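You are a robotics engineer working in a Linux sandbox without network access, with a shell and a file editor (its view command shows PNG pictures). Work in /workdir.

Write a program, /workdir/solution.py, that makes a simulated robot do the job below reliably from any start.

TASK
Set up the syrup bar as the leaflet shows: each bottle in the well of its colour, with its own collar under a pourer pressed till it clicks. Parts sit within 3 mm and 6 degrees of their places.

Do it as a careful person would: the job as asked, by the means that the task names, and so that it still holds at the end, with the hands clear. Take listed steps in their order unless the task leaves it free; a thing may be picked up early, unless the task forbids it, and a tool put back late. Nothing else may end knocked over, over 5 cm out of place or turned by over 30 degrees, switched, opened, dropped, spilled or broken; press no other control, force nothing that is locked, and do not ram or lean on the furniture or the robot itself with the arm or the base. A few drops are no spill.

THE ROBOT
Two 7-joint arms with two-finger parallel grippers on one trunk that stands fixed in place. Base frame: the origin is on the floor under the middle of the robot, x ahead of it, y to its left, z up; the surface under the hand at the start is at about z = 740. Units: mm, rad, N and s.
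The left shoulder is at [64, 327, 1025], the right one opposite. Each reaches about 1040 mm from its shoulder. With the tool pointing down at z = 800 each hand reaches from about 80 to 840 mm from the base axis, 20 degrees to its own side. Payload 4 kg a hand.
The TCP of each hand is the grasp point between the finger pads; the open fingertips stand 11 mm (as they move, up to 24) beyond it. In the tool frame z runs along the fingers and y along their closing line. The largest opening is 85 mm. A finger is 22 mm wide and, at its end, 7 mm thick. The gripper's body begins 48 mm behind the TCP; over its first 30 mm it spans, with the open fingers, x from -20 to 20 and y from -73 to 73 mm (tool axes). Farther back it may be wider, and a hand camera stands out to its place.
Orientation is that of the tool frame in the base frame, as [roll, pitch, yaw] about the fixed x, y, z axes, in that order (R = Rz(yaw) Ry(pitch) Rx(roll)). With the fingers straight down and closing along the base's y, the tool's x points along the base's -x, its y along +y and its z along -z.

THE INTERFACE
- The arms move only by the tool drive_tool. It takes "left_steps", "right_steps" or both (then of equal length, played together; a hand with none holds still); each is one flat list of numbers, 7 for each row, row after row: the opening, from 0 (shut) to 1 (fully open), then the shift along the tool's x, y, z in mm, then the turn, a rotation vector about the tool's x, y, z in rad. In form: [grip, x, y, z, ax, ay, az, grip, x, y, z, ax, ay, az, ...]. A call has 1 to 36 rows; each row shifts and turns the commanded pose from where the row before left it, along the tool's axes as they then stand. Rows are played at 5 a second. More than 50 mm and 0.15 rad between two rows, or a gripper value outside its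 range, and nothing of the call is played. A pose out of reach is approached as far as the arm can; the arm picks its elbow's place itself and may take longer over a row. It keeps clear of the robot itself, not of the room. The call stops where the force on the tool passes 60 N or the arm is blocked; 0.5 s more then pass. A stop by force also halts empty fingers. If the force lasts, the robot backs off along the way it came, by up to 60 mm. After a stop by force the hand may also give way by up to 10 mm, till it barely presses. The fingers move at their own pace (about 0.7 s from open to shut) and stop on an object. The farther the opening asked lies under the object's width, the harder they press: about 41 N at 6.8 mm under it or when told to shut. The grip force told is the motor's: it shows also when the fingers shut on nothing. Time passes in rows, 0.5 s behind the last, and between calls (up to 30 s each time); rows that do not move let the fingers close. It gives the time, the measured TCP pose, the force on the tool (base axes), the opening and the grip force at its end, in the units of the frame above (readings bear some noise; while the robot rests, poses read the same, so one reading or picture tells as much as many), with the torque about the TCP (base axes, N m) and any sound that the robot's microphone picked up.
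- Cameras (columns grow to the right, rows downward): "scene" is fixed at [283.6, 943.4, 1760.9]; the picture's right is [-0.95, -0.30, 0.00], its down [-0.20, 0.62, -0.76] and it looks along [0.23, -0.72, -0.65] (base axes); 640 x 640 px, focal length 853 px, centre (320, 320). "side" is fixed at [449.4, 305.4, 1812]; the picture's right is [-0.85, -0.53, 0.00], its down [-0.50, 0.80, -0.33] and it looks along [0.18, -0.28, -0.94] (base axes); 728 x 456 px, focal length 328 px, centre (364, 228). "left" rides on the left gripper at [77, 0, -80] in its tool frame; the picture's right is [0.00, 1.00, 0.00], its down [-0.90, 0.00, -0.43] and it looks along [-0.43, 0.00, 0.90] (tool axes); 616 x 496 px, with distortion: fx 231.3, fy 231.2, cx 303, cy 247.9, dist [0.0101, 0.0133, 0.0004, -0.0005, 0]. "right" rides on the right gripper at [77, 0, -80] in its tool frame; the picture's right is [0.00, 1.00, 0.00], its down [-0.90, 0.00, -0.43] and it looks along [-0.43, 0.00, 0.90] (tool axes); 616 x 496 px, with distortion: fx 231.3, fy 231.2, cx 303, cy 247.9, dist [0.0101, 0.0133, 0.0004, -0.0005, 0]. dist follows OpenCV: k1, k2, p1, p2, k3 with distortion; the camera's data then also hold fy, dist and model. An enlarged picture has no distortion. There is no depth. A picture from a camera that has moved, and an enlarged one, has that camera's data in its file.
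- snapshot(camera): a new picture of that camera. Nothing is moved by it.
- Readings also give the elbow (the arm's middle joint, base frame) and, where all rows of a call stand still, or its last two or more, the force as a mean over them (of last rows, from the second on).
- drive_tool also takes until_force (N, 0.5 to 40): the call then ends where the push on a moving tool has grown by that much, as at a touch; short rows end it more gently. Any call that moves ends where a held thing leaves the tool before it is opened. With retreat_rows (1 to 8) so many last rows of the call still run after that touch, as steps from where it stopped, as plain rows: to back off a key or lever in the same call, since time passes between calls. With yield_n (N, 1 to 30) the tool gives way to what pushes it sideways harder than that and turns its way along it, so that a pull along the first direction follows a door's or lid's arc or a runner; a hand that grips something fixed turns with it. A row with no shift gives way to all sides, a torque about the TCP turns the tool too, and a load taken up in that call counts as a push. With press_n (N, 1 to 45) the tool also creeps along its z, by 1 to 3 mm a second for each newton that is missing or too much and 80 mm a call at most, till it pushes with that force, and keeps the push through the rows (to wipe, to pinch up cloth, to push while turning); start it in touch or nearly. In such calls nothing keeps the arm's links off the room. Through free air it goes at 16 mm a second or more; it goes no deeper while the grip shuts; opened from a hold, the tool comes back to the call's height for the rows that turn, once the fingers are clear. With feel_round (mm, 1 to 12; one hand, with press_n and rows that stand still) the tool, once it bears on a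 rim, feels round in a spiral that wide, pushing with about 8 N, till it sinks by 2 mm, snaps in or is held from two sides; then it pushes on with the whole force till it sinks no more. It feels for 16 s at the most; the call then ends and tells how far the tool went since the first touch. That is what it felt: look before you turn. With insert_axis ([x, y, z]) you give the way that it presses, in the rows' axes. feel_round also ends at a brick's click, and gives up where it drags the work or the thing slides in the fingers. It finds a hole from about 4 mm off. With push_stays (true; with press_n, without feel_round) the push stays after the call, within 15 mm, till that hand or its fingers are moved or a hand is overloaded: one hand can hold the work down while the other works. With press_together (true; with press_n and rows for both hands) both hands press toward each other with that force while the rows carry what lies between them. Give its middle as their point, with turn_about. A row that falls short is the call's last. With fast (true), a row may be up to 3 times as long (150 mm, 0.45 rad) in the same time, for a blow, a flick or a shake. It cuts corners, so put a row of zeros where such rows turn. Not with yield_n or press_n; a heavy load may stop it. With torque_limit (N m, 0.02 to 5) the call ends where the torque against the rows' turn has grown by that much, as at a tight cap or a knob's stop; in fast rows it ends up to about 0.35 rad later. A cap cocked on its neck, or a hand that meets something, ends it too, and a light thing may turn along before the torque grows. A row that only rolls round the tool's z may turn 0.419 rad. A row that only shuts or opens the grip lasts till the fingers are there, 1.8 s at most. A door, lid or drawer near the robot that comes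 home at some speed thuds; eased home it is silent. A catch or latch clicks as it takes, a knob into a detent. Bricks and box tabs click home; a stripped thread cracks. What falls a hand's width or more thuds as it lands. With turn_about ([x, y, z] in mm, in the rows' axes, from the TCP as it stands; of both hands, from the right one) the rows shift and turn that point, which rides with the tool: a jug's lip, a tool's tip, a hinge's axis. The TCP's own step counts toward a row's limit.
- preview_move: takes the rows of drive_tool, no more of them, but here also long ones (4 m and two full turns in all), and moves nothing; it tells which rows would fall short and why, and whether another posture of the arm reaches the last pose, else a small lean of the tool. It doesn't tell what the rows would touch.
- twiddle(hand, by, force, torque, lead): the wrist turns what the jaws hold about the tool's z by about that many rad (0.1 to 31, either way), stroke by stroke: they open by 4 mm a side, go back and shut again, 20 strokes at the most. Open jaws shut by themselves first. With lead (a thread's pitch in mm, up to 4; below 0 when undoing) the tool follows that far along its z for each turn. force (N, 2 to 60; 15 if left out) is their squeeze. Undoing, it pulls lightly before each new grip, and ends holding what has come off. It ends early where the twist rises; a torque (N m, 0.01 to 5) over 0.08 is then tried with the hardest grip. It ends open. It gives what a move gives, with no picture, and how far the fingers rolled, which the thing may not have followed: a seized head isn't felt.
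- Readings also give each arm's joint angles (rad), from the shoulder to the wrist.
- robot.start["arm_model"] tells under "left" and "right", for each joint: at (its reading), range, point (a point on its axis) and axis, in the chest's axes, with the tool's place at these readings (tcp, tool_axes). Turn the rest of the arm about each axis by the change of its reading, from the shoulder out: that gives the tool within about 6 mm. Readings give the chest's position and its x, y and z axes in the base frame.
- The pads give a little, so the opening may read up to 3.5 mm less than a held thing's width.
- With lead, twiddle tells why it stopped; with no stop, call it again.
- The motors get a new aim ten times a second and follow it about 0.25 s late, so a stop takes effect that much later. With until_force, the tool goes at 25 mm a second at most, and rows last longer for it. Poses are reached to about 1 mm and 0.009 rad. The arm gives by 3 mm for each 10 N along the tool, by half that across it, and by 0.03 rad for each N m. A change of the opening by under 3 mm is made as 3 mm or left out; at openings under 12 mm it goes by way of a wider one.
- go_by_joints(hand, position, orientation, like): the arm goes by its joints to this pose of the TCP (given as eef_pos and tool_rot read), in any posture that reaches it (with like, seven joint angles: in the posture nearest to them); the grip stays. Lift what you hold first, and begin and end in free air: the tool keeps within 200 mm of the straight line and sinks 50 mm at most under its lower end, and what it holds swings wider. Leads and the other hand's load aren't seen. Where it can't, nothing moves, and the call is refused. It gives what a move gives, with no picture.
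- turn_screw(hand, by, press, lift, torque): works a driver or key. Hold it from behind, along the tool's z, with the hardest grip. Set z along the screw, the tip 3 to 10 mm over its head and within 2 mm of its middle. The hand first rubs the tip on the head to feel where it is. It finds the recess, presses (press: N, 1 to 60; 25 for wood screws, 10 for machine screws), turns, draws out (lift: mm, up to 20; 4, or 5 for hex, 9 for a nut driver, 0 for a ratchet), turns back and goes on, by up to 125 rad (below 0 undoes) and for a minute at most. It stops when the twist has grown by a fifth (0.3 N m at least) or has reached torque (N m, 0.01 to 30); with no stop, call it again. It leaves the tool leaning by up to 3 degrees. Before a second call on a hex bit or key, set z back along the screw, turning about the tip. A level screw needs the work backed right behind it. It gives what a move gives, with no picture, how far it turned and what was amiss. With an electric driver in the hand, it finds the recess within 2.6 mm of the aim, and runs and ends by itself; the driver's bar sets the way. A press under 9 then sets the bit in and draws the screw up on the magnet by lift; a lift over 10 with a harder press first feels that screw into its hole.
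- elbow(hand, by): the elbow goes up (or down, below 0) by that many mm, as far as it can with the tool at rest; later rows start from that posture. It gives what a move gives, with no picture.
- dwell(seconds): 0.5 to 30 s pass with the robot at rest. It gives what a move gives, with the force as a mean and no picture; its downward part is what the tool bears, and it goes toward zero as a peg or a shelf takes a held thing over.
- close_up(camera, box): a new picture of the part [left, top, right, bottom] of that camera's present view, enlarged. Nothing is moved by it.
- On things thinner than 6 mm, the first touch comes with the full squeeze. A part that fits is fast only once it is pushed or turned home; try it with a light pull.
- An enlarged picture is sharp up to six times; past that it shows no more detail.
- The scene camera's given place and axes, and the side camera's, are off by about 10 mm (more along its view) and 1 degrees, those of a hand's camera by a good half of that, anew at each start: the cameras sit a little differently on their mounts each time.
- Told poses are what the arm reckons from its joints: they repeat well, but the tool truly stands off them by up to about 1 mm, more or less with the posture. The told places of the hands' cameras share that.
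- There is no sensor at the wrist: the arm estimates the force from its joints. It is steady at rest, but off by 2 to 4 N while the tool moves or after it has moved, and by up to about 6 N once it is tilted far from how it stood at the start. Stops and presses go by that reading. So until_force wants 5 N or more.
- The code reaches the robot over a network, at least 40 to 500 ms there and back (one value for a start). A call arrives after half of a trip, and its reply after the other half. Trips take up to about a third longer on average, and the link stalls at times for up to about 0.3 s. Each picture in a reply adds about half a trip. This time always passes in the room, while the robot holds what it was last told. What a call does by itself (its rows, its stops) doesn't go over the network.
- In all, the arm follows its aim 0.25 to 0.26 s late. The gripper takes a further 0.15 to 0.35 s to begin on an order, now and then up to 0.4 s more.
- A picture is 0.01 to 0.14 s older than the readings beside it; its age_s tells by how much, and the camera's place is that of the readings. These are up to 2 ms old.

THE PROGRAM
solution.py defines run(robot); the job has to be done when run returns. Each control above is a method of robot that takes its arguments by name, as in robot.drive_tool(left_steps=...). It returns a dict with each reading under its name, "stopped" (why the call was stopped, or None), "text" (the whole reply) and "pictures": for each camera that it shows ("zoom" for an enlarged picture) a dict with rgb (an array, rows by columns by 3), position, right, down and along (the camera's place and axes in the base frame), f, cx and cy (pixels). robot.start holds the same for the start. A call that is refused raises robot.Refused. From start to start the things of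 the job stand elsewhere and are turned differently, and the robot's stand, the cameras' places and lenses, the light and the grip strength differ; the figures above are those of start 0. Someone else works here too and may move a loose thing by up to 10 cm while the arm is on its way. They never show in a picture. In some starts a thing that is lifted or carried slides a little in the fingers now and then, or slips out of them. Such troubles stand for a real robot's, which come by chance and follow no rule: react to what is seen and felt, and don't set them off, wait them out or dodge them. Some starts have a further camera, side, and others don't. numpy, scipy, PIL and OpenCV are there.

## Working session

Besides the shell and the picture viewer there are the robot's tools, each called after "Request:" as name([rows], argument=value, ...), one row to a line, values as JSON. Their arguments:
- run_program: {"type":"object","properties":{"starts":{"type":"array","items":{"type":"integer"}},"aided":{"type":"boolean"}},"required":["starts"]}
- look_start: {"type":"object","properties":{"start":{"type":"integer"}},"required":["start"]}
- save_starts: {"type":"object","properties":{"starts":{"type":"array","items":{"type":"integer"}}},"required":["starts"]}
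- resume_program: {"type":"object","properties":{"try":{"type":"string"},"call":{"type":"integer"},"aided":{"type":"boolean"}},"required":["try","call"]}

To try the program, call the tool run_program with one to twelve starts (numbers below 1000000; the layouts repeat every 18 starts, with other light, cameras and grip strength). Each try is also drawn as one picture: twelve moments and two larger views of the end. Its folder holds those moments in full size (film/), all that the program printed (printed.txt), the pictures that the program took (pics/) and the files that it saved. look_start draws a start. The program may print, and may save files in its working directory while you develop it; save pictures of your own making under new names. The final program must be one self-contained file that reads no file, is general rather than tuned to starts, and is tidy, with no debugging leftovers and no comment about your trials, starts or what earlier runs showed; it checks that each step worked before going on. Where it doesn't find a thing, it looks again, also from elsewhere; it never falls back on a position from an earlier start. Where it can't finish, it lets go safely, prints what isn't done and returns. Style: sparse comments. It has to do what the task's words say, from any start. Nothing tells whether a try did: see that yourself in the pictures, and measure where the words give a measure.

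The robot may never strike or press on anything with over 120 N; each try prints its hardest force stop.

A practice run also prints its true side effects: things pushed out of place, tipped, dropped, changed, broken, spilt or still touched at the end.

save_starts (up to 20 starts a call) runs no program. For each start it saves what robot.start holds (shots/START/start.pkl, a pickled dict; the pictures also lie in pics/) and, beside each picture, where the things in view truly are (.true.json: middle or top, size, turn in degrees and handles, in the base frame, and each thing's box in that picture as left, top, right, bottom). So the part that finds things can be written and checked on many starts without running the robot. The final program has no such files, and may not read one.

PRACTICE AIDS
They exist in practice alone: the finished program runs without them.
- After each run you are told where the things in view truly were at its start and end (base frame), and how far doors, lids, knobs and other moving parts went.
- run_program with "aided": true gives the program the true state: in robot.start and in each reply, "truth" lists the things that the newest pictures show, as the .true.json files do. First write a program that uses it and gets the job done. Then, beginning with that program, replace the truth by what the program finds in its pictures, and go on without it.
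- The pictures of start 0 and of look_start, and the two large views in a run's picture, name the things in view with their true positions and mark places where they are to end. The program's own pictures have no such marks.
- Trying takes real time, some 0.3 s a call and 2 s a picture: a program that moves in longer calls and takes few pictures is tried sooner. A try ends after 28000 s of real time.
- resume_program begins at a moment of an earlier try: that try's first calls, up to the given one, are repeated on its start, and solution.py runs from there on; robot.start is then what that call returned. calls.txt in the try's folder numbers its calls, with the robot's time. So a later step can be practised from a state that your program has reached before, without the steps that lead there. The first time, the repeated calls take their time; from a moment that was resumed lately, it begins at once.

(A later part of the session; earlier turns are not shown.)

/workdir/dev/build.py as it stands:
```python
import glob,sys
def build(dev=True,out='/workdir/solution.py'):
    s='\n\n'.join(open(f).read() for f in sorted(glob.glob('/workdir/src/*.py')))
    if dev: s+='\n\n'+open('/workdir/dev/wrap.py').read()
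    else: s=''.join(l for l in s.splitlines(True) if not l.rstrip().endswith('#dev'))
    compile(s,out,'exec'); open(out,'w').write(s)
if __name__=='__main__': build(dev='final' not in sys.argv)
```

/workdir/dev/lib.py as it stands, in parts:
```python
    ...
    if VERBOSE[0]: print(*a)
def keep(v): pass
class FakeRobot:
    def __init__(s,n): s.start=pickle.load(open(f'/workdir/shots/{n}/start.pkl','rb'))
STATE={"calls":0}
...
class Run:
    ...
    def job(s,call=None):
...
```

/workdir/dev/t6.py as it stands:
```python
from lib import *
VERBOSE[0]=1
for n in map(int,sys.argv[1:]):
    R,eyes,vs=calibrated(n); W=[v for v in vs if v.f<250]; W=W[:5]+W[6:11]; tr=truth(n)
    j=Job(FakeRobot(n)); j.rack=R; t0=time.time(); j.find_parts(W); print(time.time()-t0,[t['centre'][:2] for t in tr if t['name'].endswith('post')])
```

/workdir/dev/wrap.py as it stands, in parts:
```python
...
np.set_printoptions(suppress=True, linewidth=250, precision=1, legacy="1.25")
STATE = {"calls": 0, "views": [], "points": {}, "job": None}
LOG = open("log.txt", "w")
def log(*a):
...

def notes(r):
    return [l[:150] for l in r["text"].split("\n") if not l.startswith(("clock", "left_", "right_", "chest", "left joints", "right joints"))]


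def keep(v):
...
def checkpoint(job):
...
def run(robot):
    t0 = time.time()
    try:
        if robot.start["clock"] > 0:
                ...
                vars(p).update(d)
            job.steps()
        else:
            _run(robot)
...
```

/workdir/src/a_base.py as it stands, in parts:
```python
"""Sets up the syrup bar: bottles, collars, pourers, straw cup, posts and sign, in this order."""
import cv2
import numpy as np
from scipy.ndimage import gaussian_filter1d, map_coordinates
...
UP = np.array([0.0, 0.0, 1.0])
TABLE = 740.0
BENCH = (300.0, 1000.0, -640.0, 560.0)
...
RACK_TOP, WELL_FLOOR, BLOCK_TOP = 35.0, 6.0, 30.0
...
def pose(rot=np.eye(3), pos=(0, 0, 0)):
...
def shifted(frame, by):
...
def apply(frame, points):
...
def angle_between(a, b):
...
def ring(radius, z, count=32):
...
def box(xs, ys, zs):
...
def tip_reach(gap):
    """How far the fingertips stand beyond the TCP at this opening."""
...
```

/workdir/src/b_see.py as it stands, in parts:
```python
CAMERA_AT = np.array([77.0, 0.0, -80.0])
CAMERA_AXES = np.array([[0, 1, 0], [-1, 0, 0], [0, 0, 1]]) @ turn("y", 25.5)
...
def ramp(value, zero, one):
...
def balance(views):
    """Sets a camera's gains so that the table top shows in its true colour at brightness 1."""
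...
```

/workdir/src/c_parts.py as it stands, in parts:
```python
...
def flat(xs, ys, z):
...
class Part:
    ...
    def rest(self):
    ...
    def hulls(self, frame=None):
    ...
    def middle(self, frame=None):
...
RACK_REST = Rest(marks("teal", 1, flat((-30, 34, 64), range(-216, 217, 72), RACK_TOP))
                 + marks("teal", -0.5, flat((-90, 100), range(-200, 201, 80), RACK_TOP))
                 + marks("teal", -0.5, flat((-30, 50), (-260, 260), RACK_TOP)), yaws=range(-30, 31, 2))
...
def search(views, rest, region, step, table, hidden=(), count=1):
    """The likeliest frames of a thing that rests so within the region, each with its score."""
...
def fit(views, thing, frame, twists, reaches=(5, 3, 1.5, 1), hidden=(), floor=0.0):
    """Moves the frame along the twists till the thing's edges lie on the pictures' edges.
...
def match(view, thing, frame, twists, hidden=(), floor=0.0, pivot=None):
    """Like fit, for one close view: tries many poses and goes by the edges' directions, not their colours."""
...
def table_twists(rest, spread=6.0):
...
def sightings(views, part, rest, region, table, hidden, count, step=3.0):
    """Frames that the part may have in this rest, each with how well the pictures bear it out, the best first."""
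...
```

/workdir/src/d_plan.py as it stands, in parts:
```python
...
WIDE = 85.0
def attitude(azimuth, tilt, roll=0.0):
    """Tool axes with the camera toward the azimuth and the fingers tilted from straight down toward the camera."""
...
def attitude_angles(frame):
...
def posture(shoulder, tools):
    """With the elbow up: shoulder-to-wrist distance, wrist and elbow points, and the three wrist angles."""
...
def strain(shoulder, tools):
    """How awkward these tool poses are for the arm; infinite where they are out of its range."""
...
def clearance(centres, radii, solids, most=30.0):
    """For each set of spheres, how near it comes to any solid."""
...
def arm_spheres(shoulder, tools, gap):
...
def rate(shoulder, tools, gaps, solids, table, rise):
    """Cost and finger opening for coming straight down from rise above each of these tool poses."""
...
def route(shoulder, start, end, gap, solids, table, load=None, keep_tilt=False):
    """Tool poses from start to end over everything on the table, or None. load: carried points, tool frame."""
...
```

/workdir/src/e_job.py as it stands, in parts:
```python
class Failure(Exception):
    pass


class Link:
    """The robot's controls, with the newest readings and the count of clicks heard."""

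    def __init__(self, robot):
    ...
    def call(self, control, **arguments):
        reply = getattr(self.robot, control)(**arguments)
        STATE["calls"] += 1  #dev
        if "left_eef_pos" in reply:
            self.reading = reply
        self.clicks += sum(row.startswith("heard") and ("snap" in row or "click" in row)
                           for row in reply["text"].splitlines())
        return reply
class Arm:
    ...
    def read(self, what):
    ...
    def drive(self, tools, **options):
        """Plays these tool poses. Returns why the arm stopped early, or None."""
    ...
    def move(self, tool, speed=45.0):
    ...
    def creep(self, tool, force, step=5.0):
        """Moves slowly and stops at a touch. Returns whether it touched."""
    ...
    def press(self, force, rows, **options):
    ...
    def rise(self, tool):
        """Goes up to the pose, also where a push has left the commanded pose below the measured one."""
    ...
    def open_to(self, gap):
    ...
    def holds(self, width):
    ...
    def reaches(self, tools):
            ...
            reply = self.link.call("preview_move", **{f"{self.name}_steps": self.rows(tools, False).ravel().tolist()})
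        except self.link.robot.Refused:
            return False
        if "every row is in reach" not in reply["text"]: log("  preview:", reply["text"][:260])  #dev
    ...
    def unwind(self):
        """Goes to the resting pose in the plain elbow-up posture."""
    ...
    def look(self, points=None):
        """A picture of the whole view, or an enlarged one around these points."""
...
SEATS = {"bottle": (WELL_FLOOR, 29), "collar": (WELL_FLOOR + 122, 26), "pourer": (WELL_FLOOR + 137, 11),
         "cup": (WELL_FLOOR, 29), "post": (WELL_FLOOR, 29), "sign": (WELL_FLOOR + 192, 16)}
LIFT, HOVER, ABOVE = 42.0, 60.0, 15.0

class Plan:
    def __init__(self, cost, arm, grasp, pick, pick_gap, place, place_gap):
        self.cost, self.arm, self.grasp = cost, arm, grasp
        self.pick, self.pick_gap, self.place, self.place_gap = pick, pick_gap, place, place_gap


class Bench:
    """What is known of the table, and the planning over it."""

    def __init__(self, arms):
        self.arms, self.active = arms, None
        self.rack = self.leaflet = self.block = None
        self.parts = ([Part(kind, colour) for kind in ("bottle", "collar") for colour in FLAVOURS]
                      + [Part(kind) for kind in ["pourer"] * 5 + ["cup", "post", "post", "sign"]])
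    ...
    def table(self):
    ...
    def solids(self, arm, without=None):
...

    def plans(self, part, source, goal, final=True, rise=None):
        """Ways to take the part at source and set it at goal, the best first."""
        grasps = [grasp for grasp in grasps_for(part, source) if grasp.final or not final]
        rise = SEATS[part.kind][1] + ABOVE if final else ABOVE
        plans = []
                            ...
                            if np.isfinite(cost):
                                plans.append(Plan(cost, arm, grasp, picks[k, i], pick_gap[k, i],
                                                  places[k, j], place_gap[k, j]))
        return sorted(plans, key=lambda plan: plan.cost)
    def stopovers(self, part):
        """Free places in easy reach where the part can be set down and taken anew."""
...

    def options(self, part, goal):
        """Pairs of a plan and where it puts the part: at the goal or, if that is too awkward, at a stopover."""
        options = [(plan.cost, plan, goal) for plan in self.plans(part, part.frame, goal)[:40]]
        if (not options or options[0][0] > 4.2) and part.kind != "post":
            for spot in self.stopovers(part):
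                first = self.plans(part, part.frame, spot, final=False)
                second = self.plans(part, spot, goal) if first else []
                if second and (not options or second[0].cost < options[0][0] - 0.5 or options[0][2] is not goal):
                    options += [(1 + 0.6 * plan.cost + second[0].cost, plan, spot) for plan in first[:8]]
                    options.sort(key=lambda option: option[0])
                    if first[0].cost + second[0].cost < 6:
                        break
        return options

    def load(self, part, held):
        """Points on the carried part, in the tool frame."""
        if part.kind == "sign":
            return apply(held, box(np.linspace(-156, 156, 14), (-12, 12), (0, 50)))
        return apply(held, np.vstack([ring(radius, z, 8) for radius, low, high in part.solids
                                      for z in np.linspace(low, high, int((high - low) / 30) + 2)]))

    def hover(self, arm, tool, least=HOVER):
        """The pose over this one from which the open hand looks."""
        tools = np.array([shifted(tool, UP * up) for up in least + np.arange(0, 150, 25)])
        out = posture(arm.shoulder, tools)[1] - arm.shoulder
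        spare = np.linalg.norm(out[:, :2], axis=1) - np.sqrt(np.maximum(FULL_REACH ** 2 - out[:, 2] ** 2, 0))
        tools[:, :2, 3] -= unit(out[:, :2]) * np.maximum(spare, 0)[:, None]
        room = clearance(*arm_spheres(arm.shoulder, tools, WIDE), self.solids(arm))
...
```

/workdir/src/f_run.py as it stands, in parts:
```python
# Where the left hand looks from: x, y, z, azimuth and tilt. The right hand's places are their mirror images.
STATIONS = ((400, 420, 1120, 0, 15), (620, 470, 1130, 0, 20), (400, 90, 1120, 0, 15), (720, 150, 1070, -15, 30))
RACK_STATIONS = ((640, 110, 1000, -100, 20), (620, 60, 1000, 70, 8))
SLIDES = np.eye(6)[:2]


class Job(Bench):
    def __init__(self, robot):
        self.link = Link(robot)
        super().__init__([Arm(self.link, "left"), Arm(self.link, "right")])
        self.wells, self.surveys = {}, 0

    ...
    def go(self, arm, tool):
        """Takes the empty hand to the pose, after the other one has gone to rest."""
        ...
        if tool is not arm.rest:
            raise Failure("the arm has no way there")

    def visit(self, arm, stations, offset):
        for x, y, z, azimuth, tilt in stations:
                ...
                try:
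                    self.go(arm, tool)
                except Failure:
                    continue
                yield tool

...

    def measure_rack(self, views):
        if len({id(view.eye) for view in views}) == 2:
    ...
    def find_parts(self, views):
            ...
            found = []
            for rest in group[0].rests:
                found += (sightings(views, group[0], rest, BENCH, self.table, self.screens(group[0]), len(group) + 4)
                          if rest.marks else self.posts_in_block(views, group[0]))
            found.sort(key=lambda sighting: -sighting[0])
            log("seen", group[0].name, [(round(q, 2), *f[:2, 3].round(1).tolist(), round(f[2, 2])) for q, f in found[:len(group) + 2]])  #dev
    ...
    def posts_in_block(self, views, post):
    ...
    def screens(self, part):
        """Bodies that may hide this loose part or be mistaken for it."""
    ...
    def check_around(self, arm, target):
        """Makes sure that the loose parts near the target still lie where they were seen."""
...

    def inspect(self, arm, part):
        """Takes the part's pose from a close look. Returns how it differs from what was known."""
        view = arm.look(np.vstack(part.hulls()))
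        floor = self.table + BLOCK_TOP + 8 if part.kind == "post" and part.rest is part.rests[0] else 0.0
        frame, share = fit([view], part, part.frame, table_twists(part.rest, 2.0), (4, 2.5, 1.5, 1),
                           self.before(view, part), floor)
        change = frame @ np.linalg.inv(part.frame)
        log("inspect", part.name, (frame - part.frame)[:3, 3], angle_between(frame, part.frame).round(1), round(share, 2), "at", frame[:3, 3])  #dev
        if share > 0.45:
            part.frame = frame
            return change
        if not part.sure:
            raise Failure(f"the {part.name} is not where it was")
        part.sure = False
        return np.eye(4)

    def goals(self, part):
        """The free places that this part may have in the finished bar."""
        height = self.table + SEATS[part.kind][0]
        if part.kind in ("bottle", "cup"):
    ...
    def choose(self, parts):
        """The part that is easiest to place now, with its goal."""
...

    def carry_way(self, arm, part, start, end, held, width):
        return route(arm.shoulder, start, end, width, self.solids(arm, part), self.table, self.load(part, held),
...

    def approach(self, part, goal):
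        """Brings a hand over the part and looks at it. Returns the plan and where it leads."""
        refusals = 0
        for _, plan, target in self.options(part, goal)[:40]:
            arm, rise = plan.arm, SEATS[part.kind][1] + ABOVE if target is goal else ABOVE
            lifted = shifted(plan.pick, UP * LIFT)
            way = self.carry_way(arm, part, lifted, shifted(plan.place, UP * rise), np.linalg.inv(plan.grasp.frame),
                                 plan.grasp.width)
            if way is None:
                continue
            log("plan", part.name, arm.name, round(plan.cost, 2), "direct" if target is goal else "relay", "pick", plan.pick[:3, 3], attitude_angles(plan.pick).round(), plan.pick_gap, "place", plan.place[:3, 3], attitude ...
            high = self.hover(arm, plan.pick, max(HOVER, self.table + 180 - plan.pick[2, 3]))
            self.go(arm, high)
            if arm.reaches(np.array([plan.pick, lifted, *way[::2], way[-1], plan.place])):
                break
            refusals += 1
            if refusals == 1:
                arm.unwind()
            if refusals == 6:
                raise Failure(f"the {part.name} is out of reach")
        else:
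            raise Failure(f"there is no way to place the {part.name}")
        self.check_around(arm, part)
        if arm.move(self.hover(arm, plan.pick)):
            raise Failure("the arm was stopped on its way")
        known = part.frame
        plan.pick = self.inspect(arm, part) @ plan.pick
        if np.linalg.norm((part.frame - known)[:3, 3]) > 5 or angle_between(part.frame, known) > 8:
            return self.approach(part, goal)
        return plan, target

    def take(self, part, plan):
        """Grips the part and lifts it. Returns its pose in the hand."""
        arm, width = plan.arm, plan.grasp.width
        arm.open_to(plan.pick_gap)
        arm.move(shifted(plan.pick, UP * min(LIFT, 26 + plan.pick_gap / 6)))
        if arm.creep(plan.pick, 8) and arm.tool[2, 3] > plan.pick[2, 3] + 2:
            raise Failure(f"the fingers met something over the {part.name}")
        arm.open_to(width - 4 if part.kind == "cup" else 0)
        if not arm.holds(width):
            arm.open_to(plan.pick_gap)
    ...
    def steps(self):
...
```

View /workdir/v/m.png

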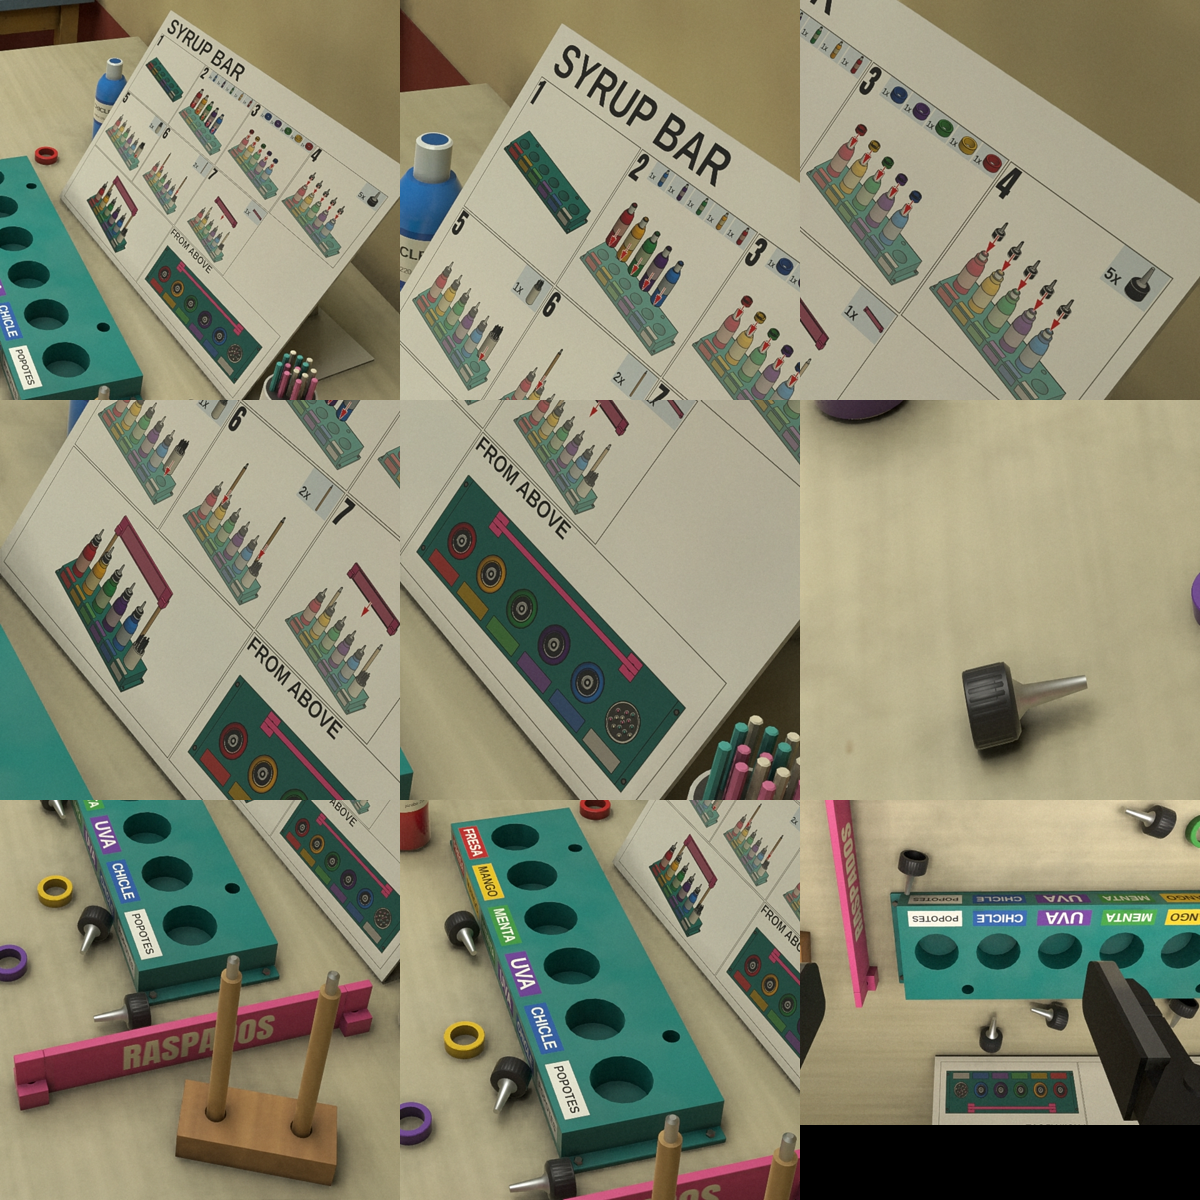

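```bash
cd /workdir; cp -r src src_014; python3 - <<'EOF'
import re
p='src/e_job.py'; s=open(p).read()
s=s.replace('''        reply = getattr(self.robot, control)(**arguments)
        STATE["calls"] += 1  #dev
''','''        try:
            reply = getattr(self.robot, control)(**arguments)
        except self.robot.Refused as refusal:
            raise Failure(f"{control} was refused: {refusal}") from None
        count_call(reply)  #dev
''')
s=s.replace("        except self.link.robot.Refused:\n","        except Failure:\n")
s=s.replace('"sign": (WELL_FLOOR + 192, 16)}','"sign": (WELL_FLOOR + 190, 18)}')
s=s.replace('''class Plan:
    def __init__(self, cost, arm, grasp, pick, pick_gap, place, place_gap):
        self.cost, self.arm, self.grasp = cost, arm, grasp
        self.pick, self.pick_gap, self.place, self.place_gap = pick, pick_gap, place, place_gap
''','''class Plan:
    """How an arm takes a part and where it sets it: at its goal if final, else at a stopover on the table."""

    def __init__(self, cost, arm, part, grasp, pick, pick_gap, place, place_gap, final):
        self.cost, self.arm, self.part, self.grasp, self.final = cost, arm, part, grasp, final
        self.pick, self.pick_gap, self.place, self.place_gap = pick, pick_gap, place, place_gap
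        self.held = np.linalg.inv(grasp.frame)
        self.target = place @ self.held
        self.rise = ABOVE + final * SEATS[part.kind][1]

    def over_target(self):
        return shifted(self.target @ np.linalg.inv(self.held), UP * self.rise)
''')
s=s.replace('''                                plans.append(Plan(cost, arm, grasp, picks[k, i], pick_gap[k, i],
                                                  places[k, j], place_gap[k, j]))''','''                                plans.append(Plan(cost, arm, part, grasp, picks[k, i], pick_gap[k, i],
                                                  places[k, j], place_gap[k, j], final))''')
s=s.replace("def plans(self, part, source, goal, final=True, rise=None):","def plans(self, part, source, goal, final=True):")
s=s.replace("rise = SEATS[part.kind][1] + ABOVE if final else ABOVE","rise = ABOVE + final * SEATS[part.kind][1]")
a=s.index("    def options(self, part, goal):"); b=s.index("    def load(self, part, held):")
s=s[:a]+'''    def options(self, part, goal):
        """Plans that take the part to its goal or, if that is too awkward, to a stopover, the best first."""
        options = self.plans(part, part.frame, goal)[:40]
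        if (not options or options[0].cost > 4.2) and part.kind != "post":
            for spot in self.stopovers(part):
                first = self.plans(part, part.frame, spot, final=False)[:8]
                second = self.plans(part, spot, goal) if first else []
                if second and (not options or not options[0].final or second[0].cost < options[0].cost - 0.5):
                    good_enough = first[0].cost + second[0].cost < 6
                    for plan in first:
                        plan.cost = 1 + 0.6 * plan.cost + second[0].cost
                    options = sorted(options + first, key=lambda plan: plan.cost)
                    if good_enough:
                        break
        return options

    def carry_way(self, plan, start, end):
        part, arm = plan.part, plan.arm
        if part.kind == "sign":
            load = box(np.linspace(-156, 156, 14), (-12, 12), (0, 50))
        else:
            load = np.vstack([ring(radius, z, 8) for radius, low, high in part.solids
                              for z in np.linspace(low, high, int((high - low) / 30) + 2)])
        return route(arm.shoulder, start, end, plan.grasp.width, self.solids(arm, part), self.table,
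                     apply(plan.held, load), keep_tilt=part.kind in ("bottle", "cup") and part.rest is part.rests[0])

'''+s[s.index("    def hover(self, arm, tool, least=HOVER):"):]
open(p,'w').write(s)

p='src/f_run.py'; s=open(p).read()
a=s.index("    def visit(self, arm, stations, offset):"); b=s.index("    def measure_rack(self, views):")
s=s[:a]+'''    def visit(self, arm, tools):
        """Takes the hand in turn to those of the poses that are free and in reach."""
        for tool in tools:
            room = clearance(*arm_spheres(arm.shoulder, tool[None], WIDE), self.solids(arm))[0]
            if room > 20 and np.isfinite(strain(arm.shoulder, tool)):
                try:
                    self.go(arm, tool)
                except Failure:
                    continue
                yield tool

    def lookouts(self, arm, point, distance=300.0):
        """Two poses from which this hand's camera sees the point from different sides."""
        rots = np.array([attitude(azimuth, tilt) for azimuth in range(0, 360, 20) for tilt in (0, 15, 30, 45, 60)])
        along = rots @ CAMERA_AXES[2]
        tools = pose(rots, point - distance * along - rots @ CAMERA_AT)
        room = clearance(*arm_spheres(arm.shoulder, tools, WIDE), self.solids(arm))
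        cost = np.where(room > 25, strain(arm.shoulder, tools), np.inf) + 4 * ramp(along[:, 2], -0.95, -0.5)
        for _ in range(2):
            best = cost.argmin()
            yield tools[best]
            cost = cost + 3 * ramp(along @ along[best], 0.8, 1)

    def survey(self, focus=None):
        """Looks over the table, each time from somewhat different places and closely at the focus."""
        first = not self.wells
        offset = np.array([(0, 0, 0), (-50, 40, 0), (-20, -60, -15), (-70, -20, 10)][self.surveys % 4])
        self.surveys += 1
        views, close = [], []
        for arm in sorted(self.arms, key=lambda arm: arm is not self.active):
            own = [arm.look() for _ in self.visit(arm, stations(arm, TABLE_STATIONS, offset))]
            if first and own:
                balance(own)
                if self.rack is None:
                    frame, score = search(own, RACK_REST, (450, 900, -400, 400), 4, TABLE)[0]
                    log("rack", frame[:3, 3], score)  #dev
                    self.rack = frame if score > 0.6 else None
            views += own
            if self.rack is not None:
                for _ in self.visit(arm, stations(arm, RACK_STATIONS, offset * (0.5, 1, 0) + (*self.rack[:2, 3], 0))):
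                    views.append(arm.look())
                    if first:
                        close += [views[-1], arm.look(apply(self.rack, flat((-50, 60), (-80, 80), RACK_TOP)))]
            if focus is not None and (focus[1] > 0) == (arm.side > 0):
                for _ in self.visit(arm, self.lookouts(arm, focus)):
                    views += [arm.look(), arm.look(focus + ring(110, 0, 8))]
        if first:
            self.measure_rack(close)
        self.find_parts(views)

'''+s[b:]
s=s.replace('''# Where the left hand looks from: x, y, z, azimuth and tilt. The right hand's places are their mirror images.
STATIONS = ((400, 420, 1120, 0, 15), (620, 470, 1130, 0, 20), (400, 90, 1120, 0, 15), (720, 150, 1070, -15, 30))
RACK_STATIONS = ((640, 110, 1000, -100, 20), (620, 60, 1000, 70, 8))
SLIDES = np.eye(6)[:2]
''','''# Where the left hand looks from: x, y, z, azimuth and tilt. The right hand's places are their mirror images.
TABLE_STATIONS = ((400, 420, 1120, 0, 15), (620, 470, 1130, 0, 20), (400, 90, 1120, 0, 15), (720, 150, 1070, -15, 30))
RACK_STATIONS = ((-40, 110, 1000, -100, 20), (-60, 60, 1000, 70, 8))
SLIDES = np.eye(6)[:2]
MOST_MISSES = 6


def stations(arm, places, offset):
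    return [pose(attitude(azimuth * arm.side, tilt), np.add((x, y * arm.side, z), offset))
            for x, y, z, azimuth, tilt in places]
''')
a=s.index("    def inspect(self, arm, part):"); b=s.index("    def goals(self, part):")
s=s[:a]+'''    def inspect(self, arm, part):
        """Takes the part's pose from a close look. Returns how it differs from what was known."""
        view = arm.look(np.vstack(part.hulls()))
        floor = self.table + BLOCK_TOP + 8 if part.kind == "post" and part.rest is part.rests[0] else 0.0
        hidden = self.before(view, part)
        rough, coloured = fit([view], part, part.frame, table_twists(part.rest, 2.0), (4, 2.5, 1.5, 1), hidden, floor)
        frame, share = match(view, part, part.frame, table_twists(part.rest, 2.5), hidden, floor)
        change = frame @ np.linalg.inv(part.frame)
        log("inspect", part.name, (frame - part.frame)[:3, 3], angle_between(frame, part.frame).round(1), round(share, 2), "colour", round(coloured, 2), (rough - frame)[:2, 3], "at", frame[:3, 3])  #dev
        note_fit("inspect", part, frame, part.frame, share)  #dev
        if share > 0.8 or share > 0.6 and coloured > 0.45:
            part.frame = frame
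            return change
        if not part.sure:
            raise Failure(f"the {part.name} is not where it was")
        part.sure = False
        return np.eye(4)

'''+s[b:]
a=s.index("    def carry_way(self, arm, part, start, end, held, width):")
s=s[:a]+'''    def approach(self, part, goal):
        """Brings a hand over the part and looks at it. Returns the plan."""
        refusals = 0
        for plan in self.options(part, goal)[:40]:
            arm, lifted = plan.arm, shifted(plan.pick, UP * LIFT)
            way = self.carry_way(plan, lifted, plan.over_target())
            if way is None:
                continue
            log("plan", part.name, arm.name, round(plan.cost, 2), "direct" if plan.final else "relay", "pick", plan.pick[:3, 3], attitude_angles(plan.pick).round(), plan.pick_gap, "place", plan.place[:3, 3], attitude_angles(plan.place).round(), plan.place_gap)  #dev
            try:
                self.go(arm, self.hover(arm, plan.pick, max(HOVER, self.table + 180 - plan.pick[2, 3])))
                if arm.reaches(np.array([plan.pick, lifted, *way[::2], way[-1], plan.place])):
                    break
                if not refusals:
                    arm.unwind()
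            except NoWay:
                pass
            refusals += 1
            if refusals == 6:
                raise Failure(f"the {part.name} is out of reach")
        else:
            raise Failure(f"there is no way to place the {part.name}")
        self.check_around(arm, part)
        if arm.move(self.hover(arm, plan.pick)):
            raise Failure("the arm was stopped on its way")
        known = part.frame
        plan.pick = self.inspect(arm, part) @ plan.pick
        if np.linalg.norm((part.frame - known)[:3, 3]) > 5 or angle_between(part.frame, known) > 8:
            return self.approach(part, goal)
        return plan

    def take(self, plan):
        arm, part, width = plan.arm, plan.part, plan.grasp.width
        arm.open_to(plan.pick_gap)
        if (arm.move(shifted(plan.pick, UP * min(LIFT, 26 + plan.pick_gap / 6)))
                or arm.creep(plan.pick, 8) and arm.tool[2, 3] > plan.pick[2, 3] + 2):
            raise Failure(f"the fingers met something over the {part.name}")
        arm.open_to(width - 4 if part.kind == "cup" else 0)
        if not arm.holds(width):
            arm.open_to(plan.pick_gap)
            raise Failure(f"the fingers missed the {part.name}")
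        plan.held = shifted(plan.held, apply(np.linalg.inv(arm.tool), plan.pick[:3, 3]) * (1, 0, 1))
        self.in_hand(plan, False)  #dev

    def carry(self, plan, end):
        way = self.carry_way(plan, plan.arm.aim, end)
        if way is None or plan.arm.drive([*way, way[-1]]):
            raise Failure(f"the {plan.part.name} was not carried to its place")

    def in_hand(self, plan, act=True):
        """Looks whether the held part has slid, and if so takes its new pose in the hand. Returns the picture."""
        arm, part = plan.arm, plan.part
        if not arm.holds(plan.grasp.width):
            raise Failure(f"the {part.name} slipped out")
        frame = arm.tool @ plan.held
        view = arm.look(np.vstack(part.hulls(frame)))
        x, y, z = arm.tool[:3, :3].T
        pivot, none = apply(frame, plan.grasp.point), np.zeros(3)
        twists = np.block([[x, none], [z, none], [none, y], [y, none], [none, x], [none, z]])
        still, share = match(view, part, frame, twists * np.c_[[0.4, 0.4, 0.003, 0.3, 0.003, 0.003]], pivot=pivot)
        slid, better = match(view, part, still, twists[:3] * np.c_[[4, 4, 0.1]], pivot=pivot)
        log("  in hand", arm.tool[:3, :3].T @ (still - frame)[:3, 3], angle_between(still, frame).round(1), round(share, 2), "loose", arm.tool[:3, :3].T @ (slid - frame)[:3, 3], angle_between(slid, frame).round(1), round(better, 2), "SLID" if better > share + 0.12 else "")  #dev
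        note_fit("hand", part, slid if better > share + 0.12 else still, frame, share, pivot)  #dev
        if not act: return  #dev
        plan.held = np.linalg.inv(arm.tool) @ (slid if better > share + 0.12 else still)
        return view

    def rack_offset(self, view, part, frame):
        """How far the rack shows from its known place in this picture: the arm's own error in this posture."""
        hidden = [hull for other in self.parts if other.frame is not None
                  for hull in other.hulls(frame if other is part else None)]
        seen, share = fit([view], Rack, self.rack, 0.8 * SLIDES, (2, 1.2, 1), hidden)
        log("  rack offset", (seen - self.rack)[:2, 3], round(share, 2))  #dev
        return (seen - self.rack)[:3, 3] if share > 0.6 else np.zeros(3)

    def line_up(self, plan):
        """Brings the held part over its target, however it sits in the hand. Returns the last picture."""
        for _ in range(3):
            before = plan.held
            view = self.in_hand(plan)
            if np.linalg.norm((plan.held - before)[:3, 3]) < 2 and angle_between(plan.held, before) < 2:
                break
            self.carry(plan, plan.over_target())
        return view

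    def insert(self, plan):
        """Lowers the held part into or onto its seat, feeling for it where it catches."""
        arm, part, depth = plan.arm, plan.part, SEATS[plan.part.kind][1]
        pecks = np.vstack([(0, 0, 0), ring(1, 0, 6)[[0, 3, 1, 4, 2, 5]], ring(2, 0, 8)[[1, 5, 3, 7, 0, 4, 2, 6]]])
        for peck in pecks * (1.4 if part.kind == "post" else 2.2):
            offset = self.rack_offset(self.line_up(plan), part, arm.tool @ plan.held)
            place = shifted(plan.target, offset + peck) @ np.linalg.inv(plan.held)
            arm.move(shifted(place, UP * (depth + 8)))
            arm.creep(shifted(place, UP * -3), 6)
            touched = left = arm.tool[2, 3] - place[2, 3]
            if left > 2.5 and arm.holds(plan.grasp.width):
                if part.kind in ("collar", "pourer", "sign"):
                    arm.press(9, 3, feel_round=3.5)
                else:
                    arm.press(10, 4)
                if 2.5 < arm.tool[2, 3] - place[2, 3] < touched - 3:
                    arm.creep(pose(place[:3, :3], (*arm.aim[:2, 3], place[2, 3] - 3)), 10)
                left = arm.tool[2, 3] - place[2, 3]
            log("  remaining", round(touched, 1), round(left, 1))  #dev
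            if left < 0.45 * depth or touched - left > 0.7 * depth:
                return
            arm.rise(shifted(place, UP * plan.rise))
        raise Failure(f"the {part.name} does not go in")

    def set_down(self, plan):
        """Lowers the held part onto the table."""
        self.line_up(plan)
        plan.arm.creep(shifted(plan.over_target(), UP * -(plan.rise + 2)), 6)

    def let_go(self, plan):
        arm = plan.arm
        arm.open_to(plan.place_gap)
        arm.rise(shifted(arm.tool, UP * LIFT))
        arm.move(self.hover(arm, plan.place))
        arm.open_to(WIDE)

    def put_back(self, plan):
        """Returns the held part to where it was taken from, or sets it down where the hand is."""
        arm = plan.arm
        back = plan.part.frame @ pose(plan.part.frame[:3, :3].T @ (plan.pick @ np.linalg.inv(plan.grasp.frame))[:3, :3])
        plan.target, plan.rise, plan.place, plan.place_gap = back, LIFT, plan.pick, plan.pick_gap
        arm.rise(shifted(arm.tool, UP * ABOVE))
        try:
            self.carry(plan, plan.over_target())
            self.set_down(plan)
        except Failure:
            plan.place = pose(arm.aim[:3, :3], (*arm.aim[:2, 3], self.table + 20))
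            if arm.holds(plan.grasp.width):
                arm.creep(plan.place, 6)
            plan.place = arm.tool
        self.let_go(plan)

    def confirm(self, arm, part):
        """Looks whether the part sits at its goal, from other sides too if there is doubt."""
        goal, tilts = part.frame, np.eye(6)[3:5] * (0.01 if part.kind == "post" else 0.002)
        twists = np.vstack([np.eye(6)[:3] * 0.8, tilts])
        for _ in chain([arm.aim], self.visit(arm, self.lookouts(arm, part.middle(), 230.0))):
            view = arm.look(np.vstack(part.hulls(goal)))
            hidden, floor = self.before(view, part, goal), self.table + RACK_TOP + 15
            frame, share = match(view, part, goal, twists, hidden, floor)
            log("confirm", part.name, (frame - goal)[:3, 3], angle_between(frame, goal).round(1), round(share, 2))  #dev
            note_fit("confirm", part, frame, goal, share)  #dev
            if share > 0.55:
                part.frame = shifted(frame, -self.rack_offset(view, part, frame)) if part.kind == "post" else goal
                return
        part.placed = False
        raise Failure(f"the {part.name} is not in its place")

    def click(self, part):
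        """Presses the pourer home with the fingertips, on both sides of its spout. Returns whether it clicked."""
        heard, top = self.link.clicks, apply(part.frame, (0, 0, 18.5))
        tools = np.array([pose(attitude(azimuth, tilt), top) @ pose(pos=(10, 0, -tip_reach(15)))
                          for tilt in (6, 12, 20, 28) for azimuth in range(0, 360, 15)])
        options = []
        for arm in self.arms:
            costs = rate(arm.shoulder, tools, (15,), self.solids(arm, part), self.table, 45)[0]
            options += [(cost + attitude_angles(tool)[1] / 15 + (arm is not self.active), arm, tool)
                        for cost, tool in zip(costs, tools) if np.isfinite(cost)]
        for _, arm, tool in sorted(options, key=lambda option: option[0])[:2]:
            self.go(arm, shifted(tool, UP * 45))
            arm.open_to(15)
            arm.move(shifted(tool, UP * 16))
            if arm.creep(shifted(tool, UP * -5), 6):
                for force in (20, 30, 38, 45, 45):
                    if self.link.clicks == heard:
                        arm.press(force, 6)
            arm.rise(shifted(tool, UP * 50))
            arm.open_to(WIDE)
            if self.link.clicks > heard:
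                return True
        return False

    def place(self, part, goal):
        """One go at a part: to its goal, or to a stopover from which the goal is easier."""
        plan = self.approach(part, goal)
        arm, heard = plan.arm, self.link.clicks
        self.take(plan)
        try:
            if arm.move(shifted(plan.pick, UP * LIFT), 20):
                raise Failure(f"the {part.name} was not lifted")
            self.carry(plan, plan.over_target())
            if plan.final:
                self.insert(plan)
            else:
                self.set_down(plan)
        except Failure:
            if arm.holds(plan.grasp.width):
                self.put_back(plan)
                raise
            part.frame = pose(part.frame[:3, :3], (*(arm.tool @ plan.held)[:2, 3], part.frame[2, 3]))
            raise Failure(f"the {part.name} slipped out") from None
        part.frame, part.sure, part.placed = goal if plan.final else plan.target, False, plan.final
        self.let_go(plan)
        if plan.final:
            self.confirm(arm, part)
        if part.placed and part.kind == "pourer" and self.link.clicks == heard:
            part.placed = False
            if not self.click(part):
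                raise Failure("a pourer did not click")
            part.placed = True

    def withdraw(self):
        if self.active is not None:
            self.active.rise(shifted(self.active.tool, UP * np.clip(self.table + 200 - self.active.tool[2, 3], LIFT, 80)))
            self.active.open_to(WIDE)

    def step(self, kind):
        """Places all parts of a kind. After a mishap it looks over the table anew."""
        while self.kind(kind, False):
            checkpoint(self)  #dev
            left = self.kind(kind, False)
            part = left[0]
            try:
                if all(other.frame is None for other in left):
                    raise Failure(f"the {part.name} is not in sight")
                part, goal = self.choose([other for other in left if other.frame is not None])
                self.place(part, goal)
                part.misses += 0.5 * (not part.placed)
                if part.misses > MOST_MISSES:
                    raise Failure(f"the {part.name} cannot be brought to its place")
            except Failure as failure:
                log("FAILURE", failure)  #dev
                print("note:", failure)  #dev
                part.misses += 1
                if part.misses > MOST_MISSES:
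                    raise
                self.withdraw()
                self.survey(None if part.frame is None else part.middle())

    def find_rack(self):
        for arm in self.arms:
            arm.unwind()
        for attempts_left in (2, 1, 0):
            try:
                return self.survey()
            except Failure:
                if not attempts_left:
                    raise

    def work(self):
        try:
            if not self.wells:  #dev
              self.find_rack()  #dev
            if False:  #dev
              pass  #dev
            for kind in SEATS:
                self.step(kind)
        except Failure as failure:
            print(f"Stopped: {failure}.")
        try:
            self.withdraw()
            if self.active is not None:
                self.go(self.active, self.active.rest)
        except Failure as failure:
            print(f"The hand did not get back to rest: {failure}.")
        left = [part.name for part in self.parts if not part.placed]
        print(f"Not done: {', '.join(left)}." if left else "The syrup bar is set up.")


def run(robot):
    Job(robot).work()
'''
s=s.replace('''            if not self.wells:  #dev
              self.find_rack()  #dev
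            if False:  #dev
              pass  #dev
''','''            self.find_rack()
''').replace('''    def find_rack(self):
''','''    def find_rack(self):
        if self.wells: return  #dev
''')
s=s.replace('''            raise Failure("the arm has no way there")''','''            raise NoWay("the arm has no way there")''')
s=s.replace('''                try:
                    self.go(arm, tool)
                except Failure:
                    continue''','''                try:
                    self.go(arm, tool)
                except NoWay:
                    continue''')
open(p,'w').write(s)
p='src/e_job.py'; s=open(p).read()
s=s.replace('''class Failure(Exception):
    pass
''','''class Failure(Exception):
    pass


class NoWay(Failure):
    pass
''')
open(p,'w').write(s)
p='src/a_base.py'; s=open(p).read()
s=s.replace('import cv2\n','from itertools import chain\n\nimport cv2\n',1)
open(p,'w').write(s)
p='dev/wrap.py'; s=open(p).read()
s=s.replace('STATE = {"calls": 0, "views": [], "points": {}, "job": None}','STATE = {"calls": 0, "views": [], "points": {}, "job": None, "fits": [], "truth": {}}')
s=s.replace('''def notes(r):''','''def count_call(reply):
    STATE["calls"] += 1
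    if reply.get("truth") and "zoom" in reply.get("pictures", {}):
        STATE["truth"][STATE["calls"]] = reply["truth"]


def note_fit(what, part, frame, start, share, pivot=None):
    STATE["fits"].append((STATE["calls"], part.kind, part.colour, frame, what, start, share, pivot))


def notes(r):''').replace("            job.steps()","            job.work()")
open(p,'w').write(s)
p='dev/lib.py'; s=open(p).read()
s=s.replace("def keep(v): pass","def keep(v): pass\ndef count_call(r): pass\ndef note_fit(*a): pass")
open(p,'w').write(s)
EOF
python3 dev/build.py && cd dev && python3 t6.py 0 13 5 2>&1 | cut -c1-230; python3 -c "
import json; t=json.load(open('/workdir/shots/0/pics/000_scene.true.json')); print(str(t)[:900])"
```

```text
leaflet [896.   -34.   739.92] 1.3078113794326782
block [ 728.73 -424.9   739.92] 0.8164924910983061
seen red bottle [(0.71, 592.2, 401.5, 1), (0.22, 607.6, 488.5, 0), (0.19, 586.2, 300.6, 0)]
seen yellow bottle [(0.73, 726.0, 209.7, 1), (0.25, 718.3, 186.1, 0), (0.22, 783.1, 269.2, 0)]
seen green bottle [(0.69, 682.1, 332.5, 1), (0.34, 671.3, 311.2, 0), (0.27, 722.2, 411.9, 0)]
seen purple bottle [(0.47, 598.8, 209.9, 1), (0.14, 613.6, 141.4, 0), (0.14, 633.8, 340.8, 0)]
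seen blue bottle [(0.57, 484.3, 279.4, 1), (0.26, 636.7, -64.0, 0), (0.25, 482.5, 353.8, 0)]
seen cup [(0.8, 381.5, -409.8, 1), (0.46, 876.5, -180.0, 0), (0.3, 895.4, -135.1, 1)]
seen post [(0.8, 761.6, -429.5, 1), (0.55, 696.3, -419.5, 1), (0.2, 863.7, -641.4, 0), (0.14, 767.3, 553.6, 0)]
seen sign [(0.75, 594.8, -324.4, 1)]
seen red collar [(0.82, 406.0, -25.8, 1), (0.31, 396.3, -26.2, 0), (0.14, 398.5, 2.0, 1)]
seen yellow collar [(0.78, 512.7, 179.0, 1), (0.31, 516.4, 174.6, 0), (0.13, 502.6, 206.2, 1)]
seen green collar [(0.84, 544.0, 63.7, 1), (0.31, 544.1, 62.9, 0), (0.15, 538.2, 35.4, 1)]
seen purple collar [(0.83, 427.3, -113.9, 1), (0.26, 432.9, -106.0, 0), (0.15, 455.0, -106.3, 1)]
seen blue collar [(0.82, 394.6, -188.1, 1), (0.4, 390.8, -190.7, 0), (0.15, 422.5, -181.1, 1)]
seen pourer [(0.83, 533.2, 14.6, 0), (0.81, 805.7, -65.5, 0), (0.8, 851.8, -162.7, 0), (0.77, 566.3, -251.1, 0), (0.73, 773.2, 94.9, 0), (0.57, 802.9, -74.2, 1), (0.57, 843.6, -162.4, 1)]
18.011234998703003 [[696.0, -419.0], [761.0, -429.0]]
leaflet [ 888.  -110.   740.4] 1.4328811168670654
block [ 656.36 -465.07  740.4 ] 0.8289305932175246
seen red bottle [(0.74, 702.1, 270.4, 1), (0.26, 754.7, 345.4, 0), (0.24, 730.1, 356.5, 0)]
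seen yellow bottle [(0.68, 628.4, 384.1, 1), (0.25, 538.8, 93.1, 0), (0.23, 645.4, 48.5, 0)]
seen green bottle [(0.7, 835.2, 383.6, 1), (0.4, 829.8, 360.6, 0), (0.37, 852.6, 471.3, 0)]
seen purple bottle [(0.58, 816.2, 140.6, 1), (0.2, 841.7, 235.2, 0), (0.15, 868.9, 223.2, 0)]
seen blue bottle [(0.59, 476.1, -25.5, 1), (0.26, 637.8, -64.4, 0), (0.22, 546.8, -110.2, 0)]
seen cup [(0.94, 467.8, -191.0, 1), (0.37, 999.3, -128.1, 0), (0.36, 999.5, -264.3, 0)]
seen post [(0.82, 625.8, -451.3, 1), (0.71, 686.5, -477.3, 1), (0.37, 839.6, 573.0, 0), (0.11, 301.1, -578.4, 0)]
seen sign [(0.8, 797.4, -310.5, 1), (0.21, 883.6, -102.9, 1)]
seen red collar [(0.83, 466.4, -116.9, 1), (0.37, 466.2, -125.5, 0), (0.15, 461.7, -145.5, 1)]
seen yellow collar [(0.81, 556.0, 91.6, 1), (0.28, 553.8, 75.7, 0), (0.15, 550.8, 119.7, 1)]
seen green collar [(0.78, 829.2, 230.1, 1), (0.29, 822.5, 222.9, 0), (0.15, 824.6, 201.2, 1)]
seen purple collar [(0.84, 615.1, 219.1, 1), (0.29, 613.7, 216.9, 0), (0.16, 606.2, 191.8, 1)]
seen blue collar [(0.86, 592.6, -14.3, 1), (0.26, 621.7, -1.8, 0), (0.26, 578.5, -14.1, 0)]
seen pourer [(0.93, 543.3, 138.7, 0), (0.85, 612.8, -329.7, 0), (0.83, 434.4, 187.0, 0), (0.81, 521.0, -115.3, 1), (0.74, 656.0, -355.2, 0), (0.6, 537.4, 144.0, 1), (0.57, 611.9, -323.1, 1)]
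17.837653160095215 [[626.0, -451.0], [687.0, -477.0]]
leaflet [864.  162.  739.5] 1.3776235580444336
block [ 634.15 -346.78  739.5 ] 0.7426201594090829
seen red bottle [(0.61, 677.6, 412.1, 1), (0.25, 895.6, -618.1, 1), (0.22, 875.0, -608.3, 0)]
seen yellow bottle [(0.61, 679.8, 493.8, 1), (0.24, 620.9, 255.2, 0), (0.21, 521.0, 157.7, 0)]
seen green bottle [(0.67, 762.3, 365.2, 1), (0.34, 758.1, 341.6, 0), (0.31, 760.0, 454.9, 0)]
seen purple bottle [(0.49, 652.3, 311.6, 1), (0.23, 689.1, 396.0, 0), (0.21, 642.5, 284.7, 0)]
seen blue bottle [(0.66, 425.9, 186.5, 1), (0.2, 401.0, 254.7, 0), (0.2, 443.5, 148.4, 0)]
seen cup [(0.75, 423.9, -144.8, 1), (0.43, 831.4, 24.7, 0), (0.33, 1000.5, 134.3, 0)]
seen post [(0.87, 605.0, -362.6, 1), (0.87, 663.0, -331.1, 1), (0.29, 708.7, -603.1, 0), (0.12, 300.7, -599.5, 0)]
seen sign [(0.75, 749.8, -255.3, 1)]
seen red collar [(0.79, 525.8, 186.3, 1), (0.26, 871.6, -611.1, 0), (0.25, 529.6, 186.7, 0)]
seen yellow collar [(0.74, 866.6, -160.2, 1), (0.32, 861.6, -160.0, 0), (0.15, 864.7, -189.3, 1)]
seen green collar [(0.83, 437.1, -24.7, 1), (0.29, 438.0, -25.7, 0), (0.18, 463.3, -23.8, 0)]
seen purple collar [(0.8, 459.5, 330.3, 1), (0.32, 457.7, 328.1, 0), (0.14, 468.3, 303.7, 1)]
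seen blue collar [(0.8, 786.8, -115.7, 1), (0.29, 784.5, -116.2, 0), (0.21, 759.1, -108.6, 1)]
seen pourer [(0.87, 497.5, -25.7, 0), (0.85, 799.9, 238.6, 0), (0.82, 503.4, 47.0, 0), (0.77, 834.1, 166.6, 0), (0.75, 811.6, 72.0, 0), (0.61, 811.5, 61.0, 1), (0.61, 504.1, 54.9, 1)]
18.192262411117554 [[605.0, -363.0], [663.0, -331.0]]
{'time_s': 0.0, 'things': [{'name': 'red syrup bottle', 'centre': [592.0, 401.0, 814.0], 'size': [50.0, 50.0, 148.0], 'yaw': 172.0, 'tilt': 0, 'foot_top_z': [740.0, 888.0], 'box': [195, 522, 239, 611]}, {'name': 'red collar', 'centre': [406.0, -26.0, 746.0], 'size': [36.0, 36.0, 12.0], 'yaw': -107.0, 'tilt': 0, 'foot_top_z': [740.0, 752.0], 'box': [419, 393, 442, 414]}, {'name': 'yellow syrup bottle', 'centre': [726.0, 210.0, 814.0], 'size': [50.0, 50.0, 148.0], 'yaw': -117.0, 'tilt': 0, 'foot_top_z': [740.0, 888.0], 'box': [166, 389, 206, 474]}, {'name': 'yellow collar', 'centre': [513.0, 179.0, 746.0], 'size': [36.0, 36.0, 12.0], 'yaw': -40.0, 'tilt': 0, 'foot_top_z': [740.0, 752.0], 'box': [317, 470, 342, 485]}, {'name': 'green syrup bottle', 'centre': [682.0, 332.0, 814.0], 'size': [50.0, 50.0, 148.0], 'yaw': -12.0, 'tilt': 0, 'foot_top_z': [740.0, 888.0], 'box': [156, 461, 199, 548]
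```

```bash
cd /workdir; python3 - <<'EOF'
p='src/f_run.py'; s=open(p).read()
s=s.replace('''            for rest in group[0].rests:
                found += (sightings(views, group[0], rest, BENCH, self.table, self.screens(group[0]), len(group) + 4)
                          if rest.marks else self.posts_in_block(views, group[0]))
''','''            for k, rest in enumerate(group[0].rests):
                seen = (sightings(views, group[0], rest, BENCH, self.table, self.screens(group[0]), len(group) + 4)
                        if rest.marks else self.posts_in_block(views, group[0]))
                found += [(quality * (0.8 if k and kind != "pourer" else 1), frame) for quality, frame in seen]
''')
open(p,'w').write(s)
EOF
python3 dev/build.py
```

```text
(no output)
```

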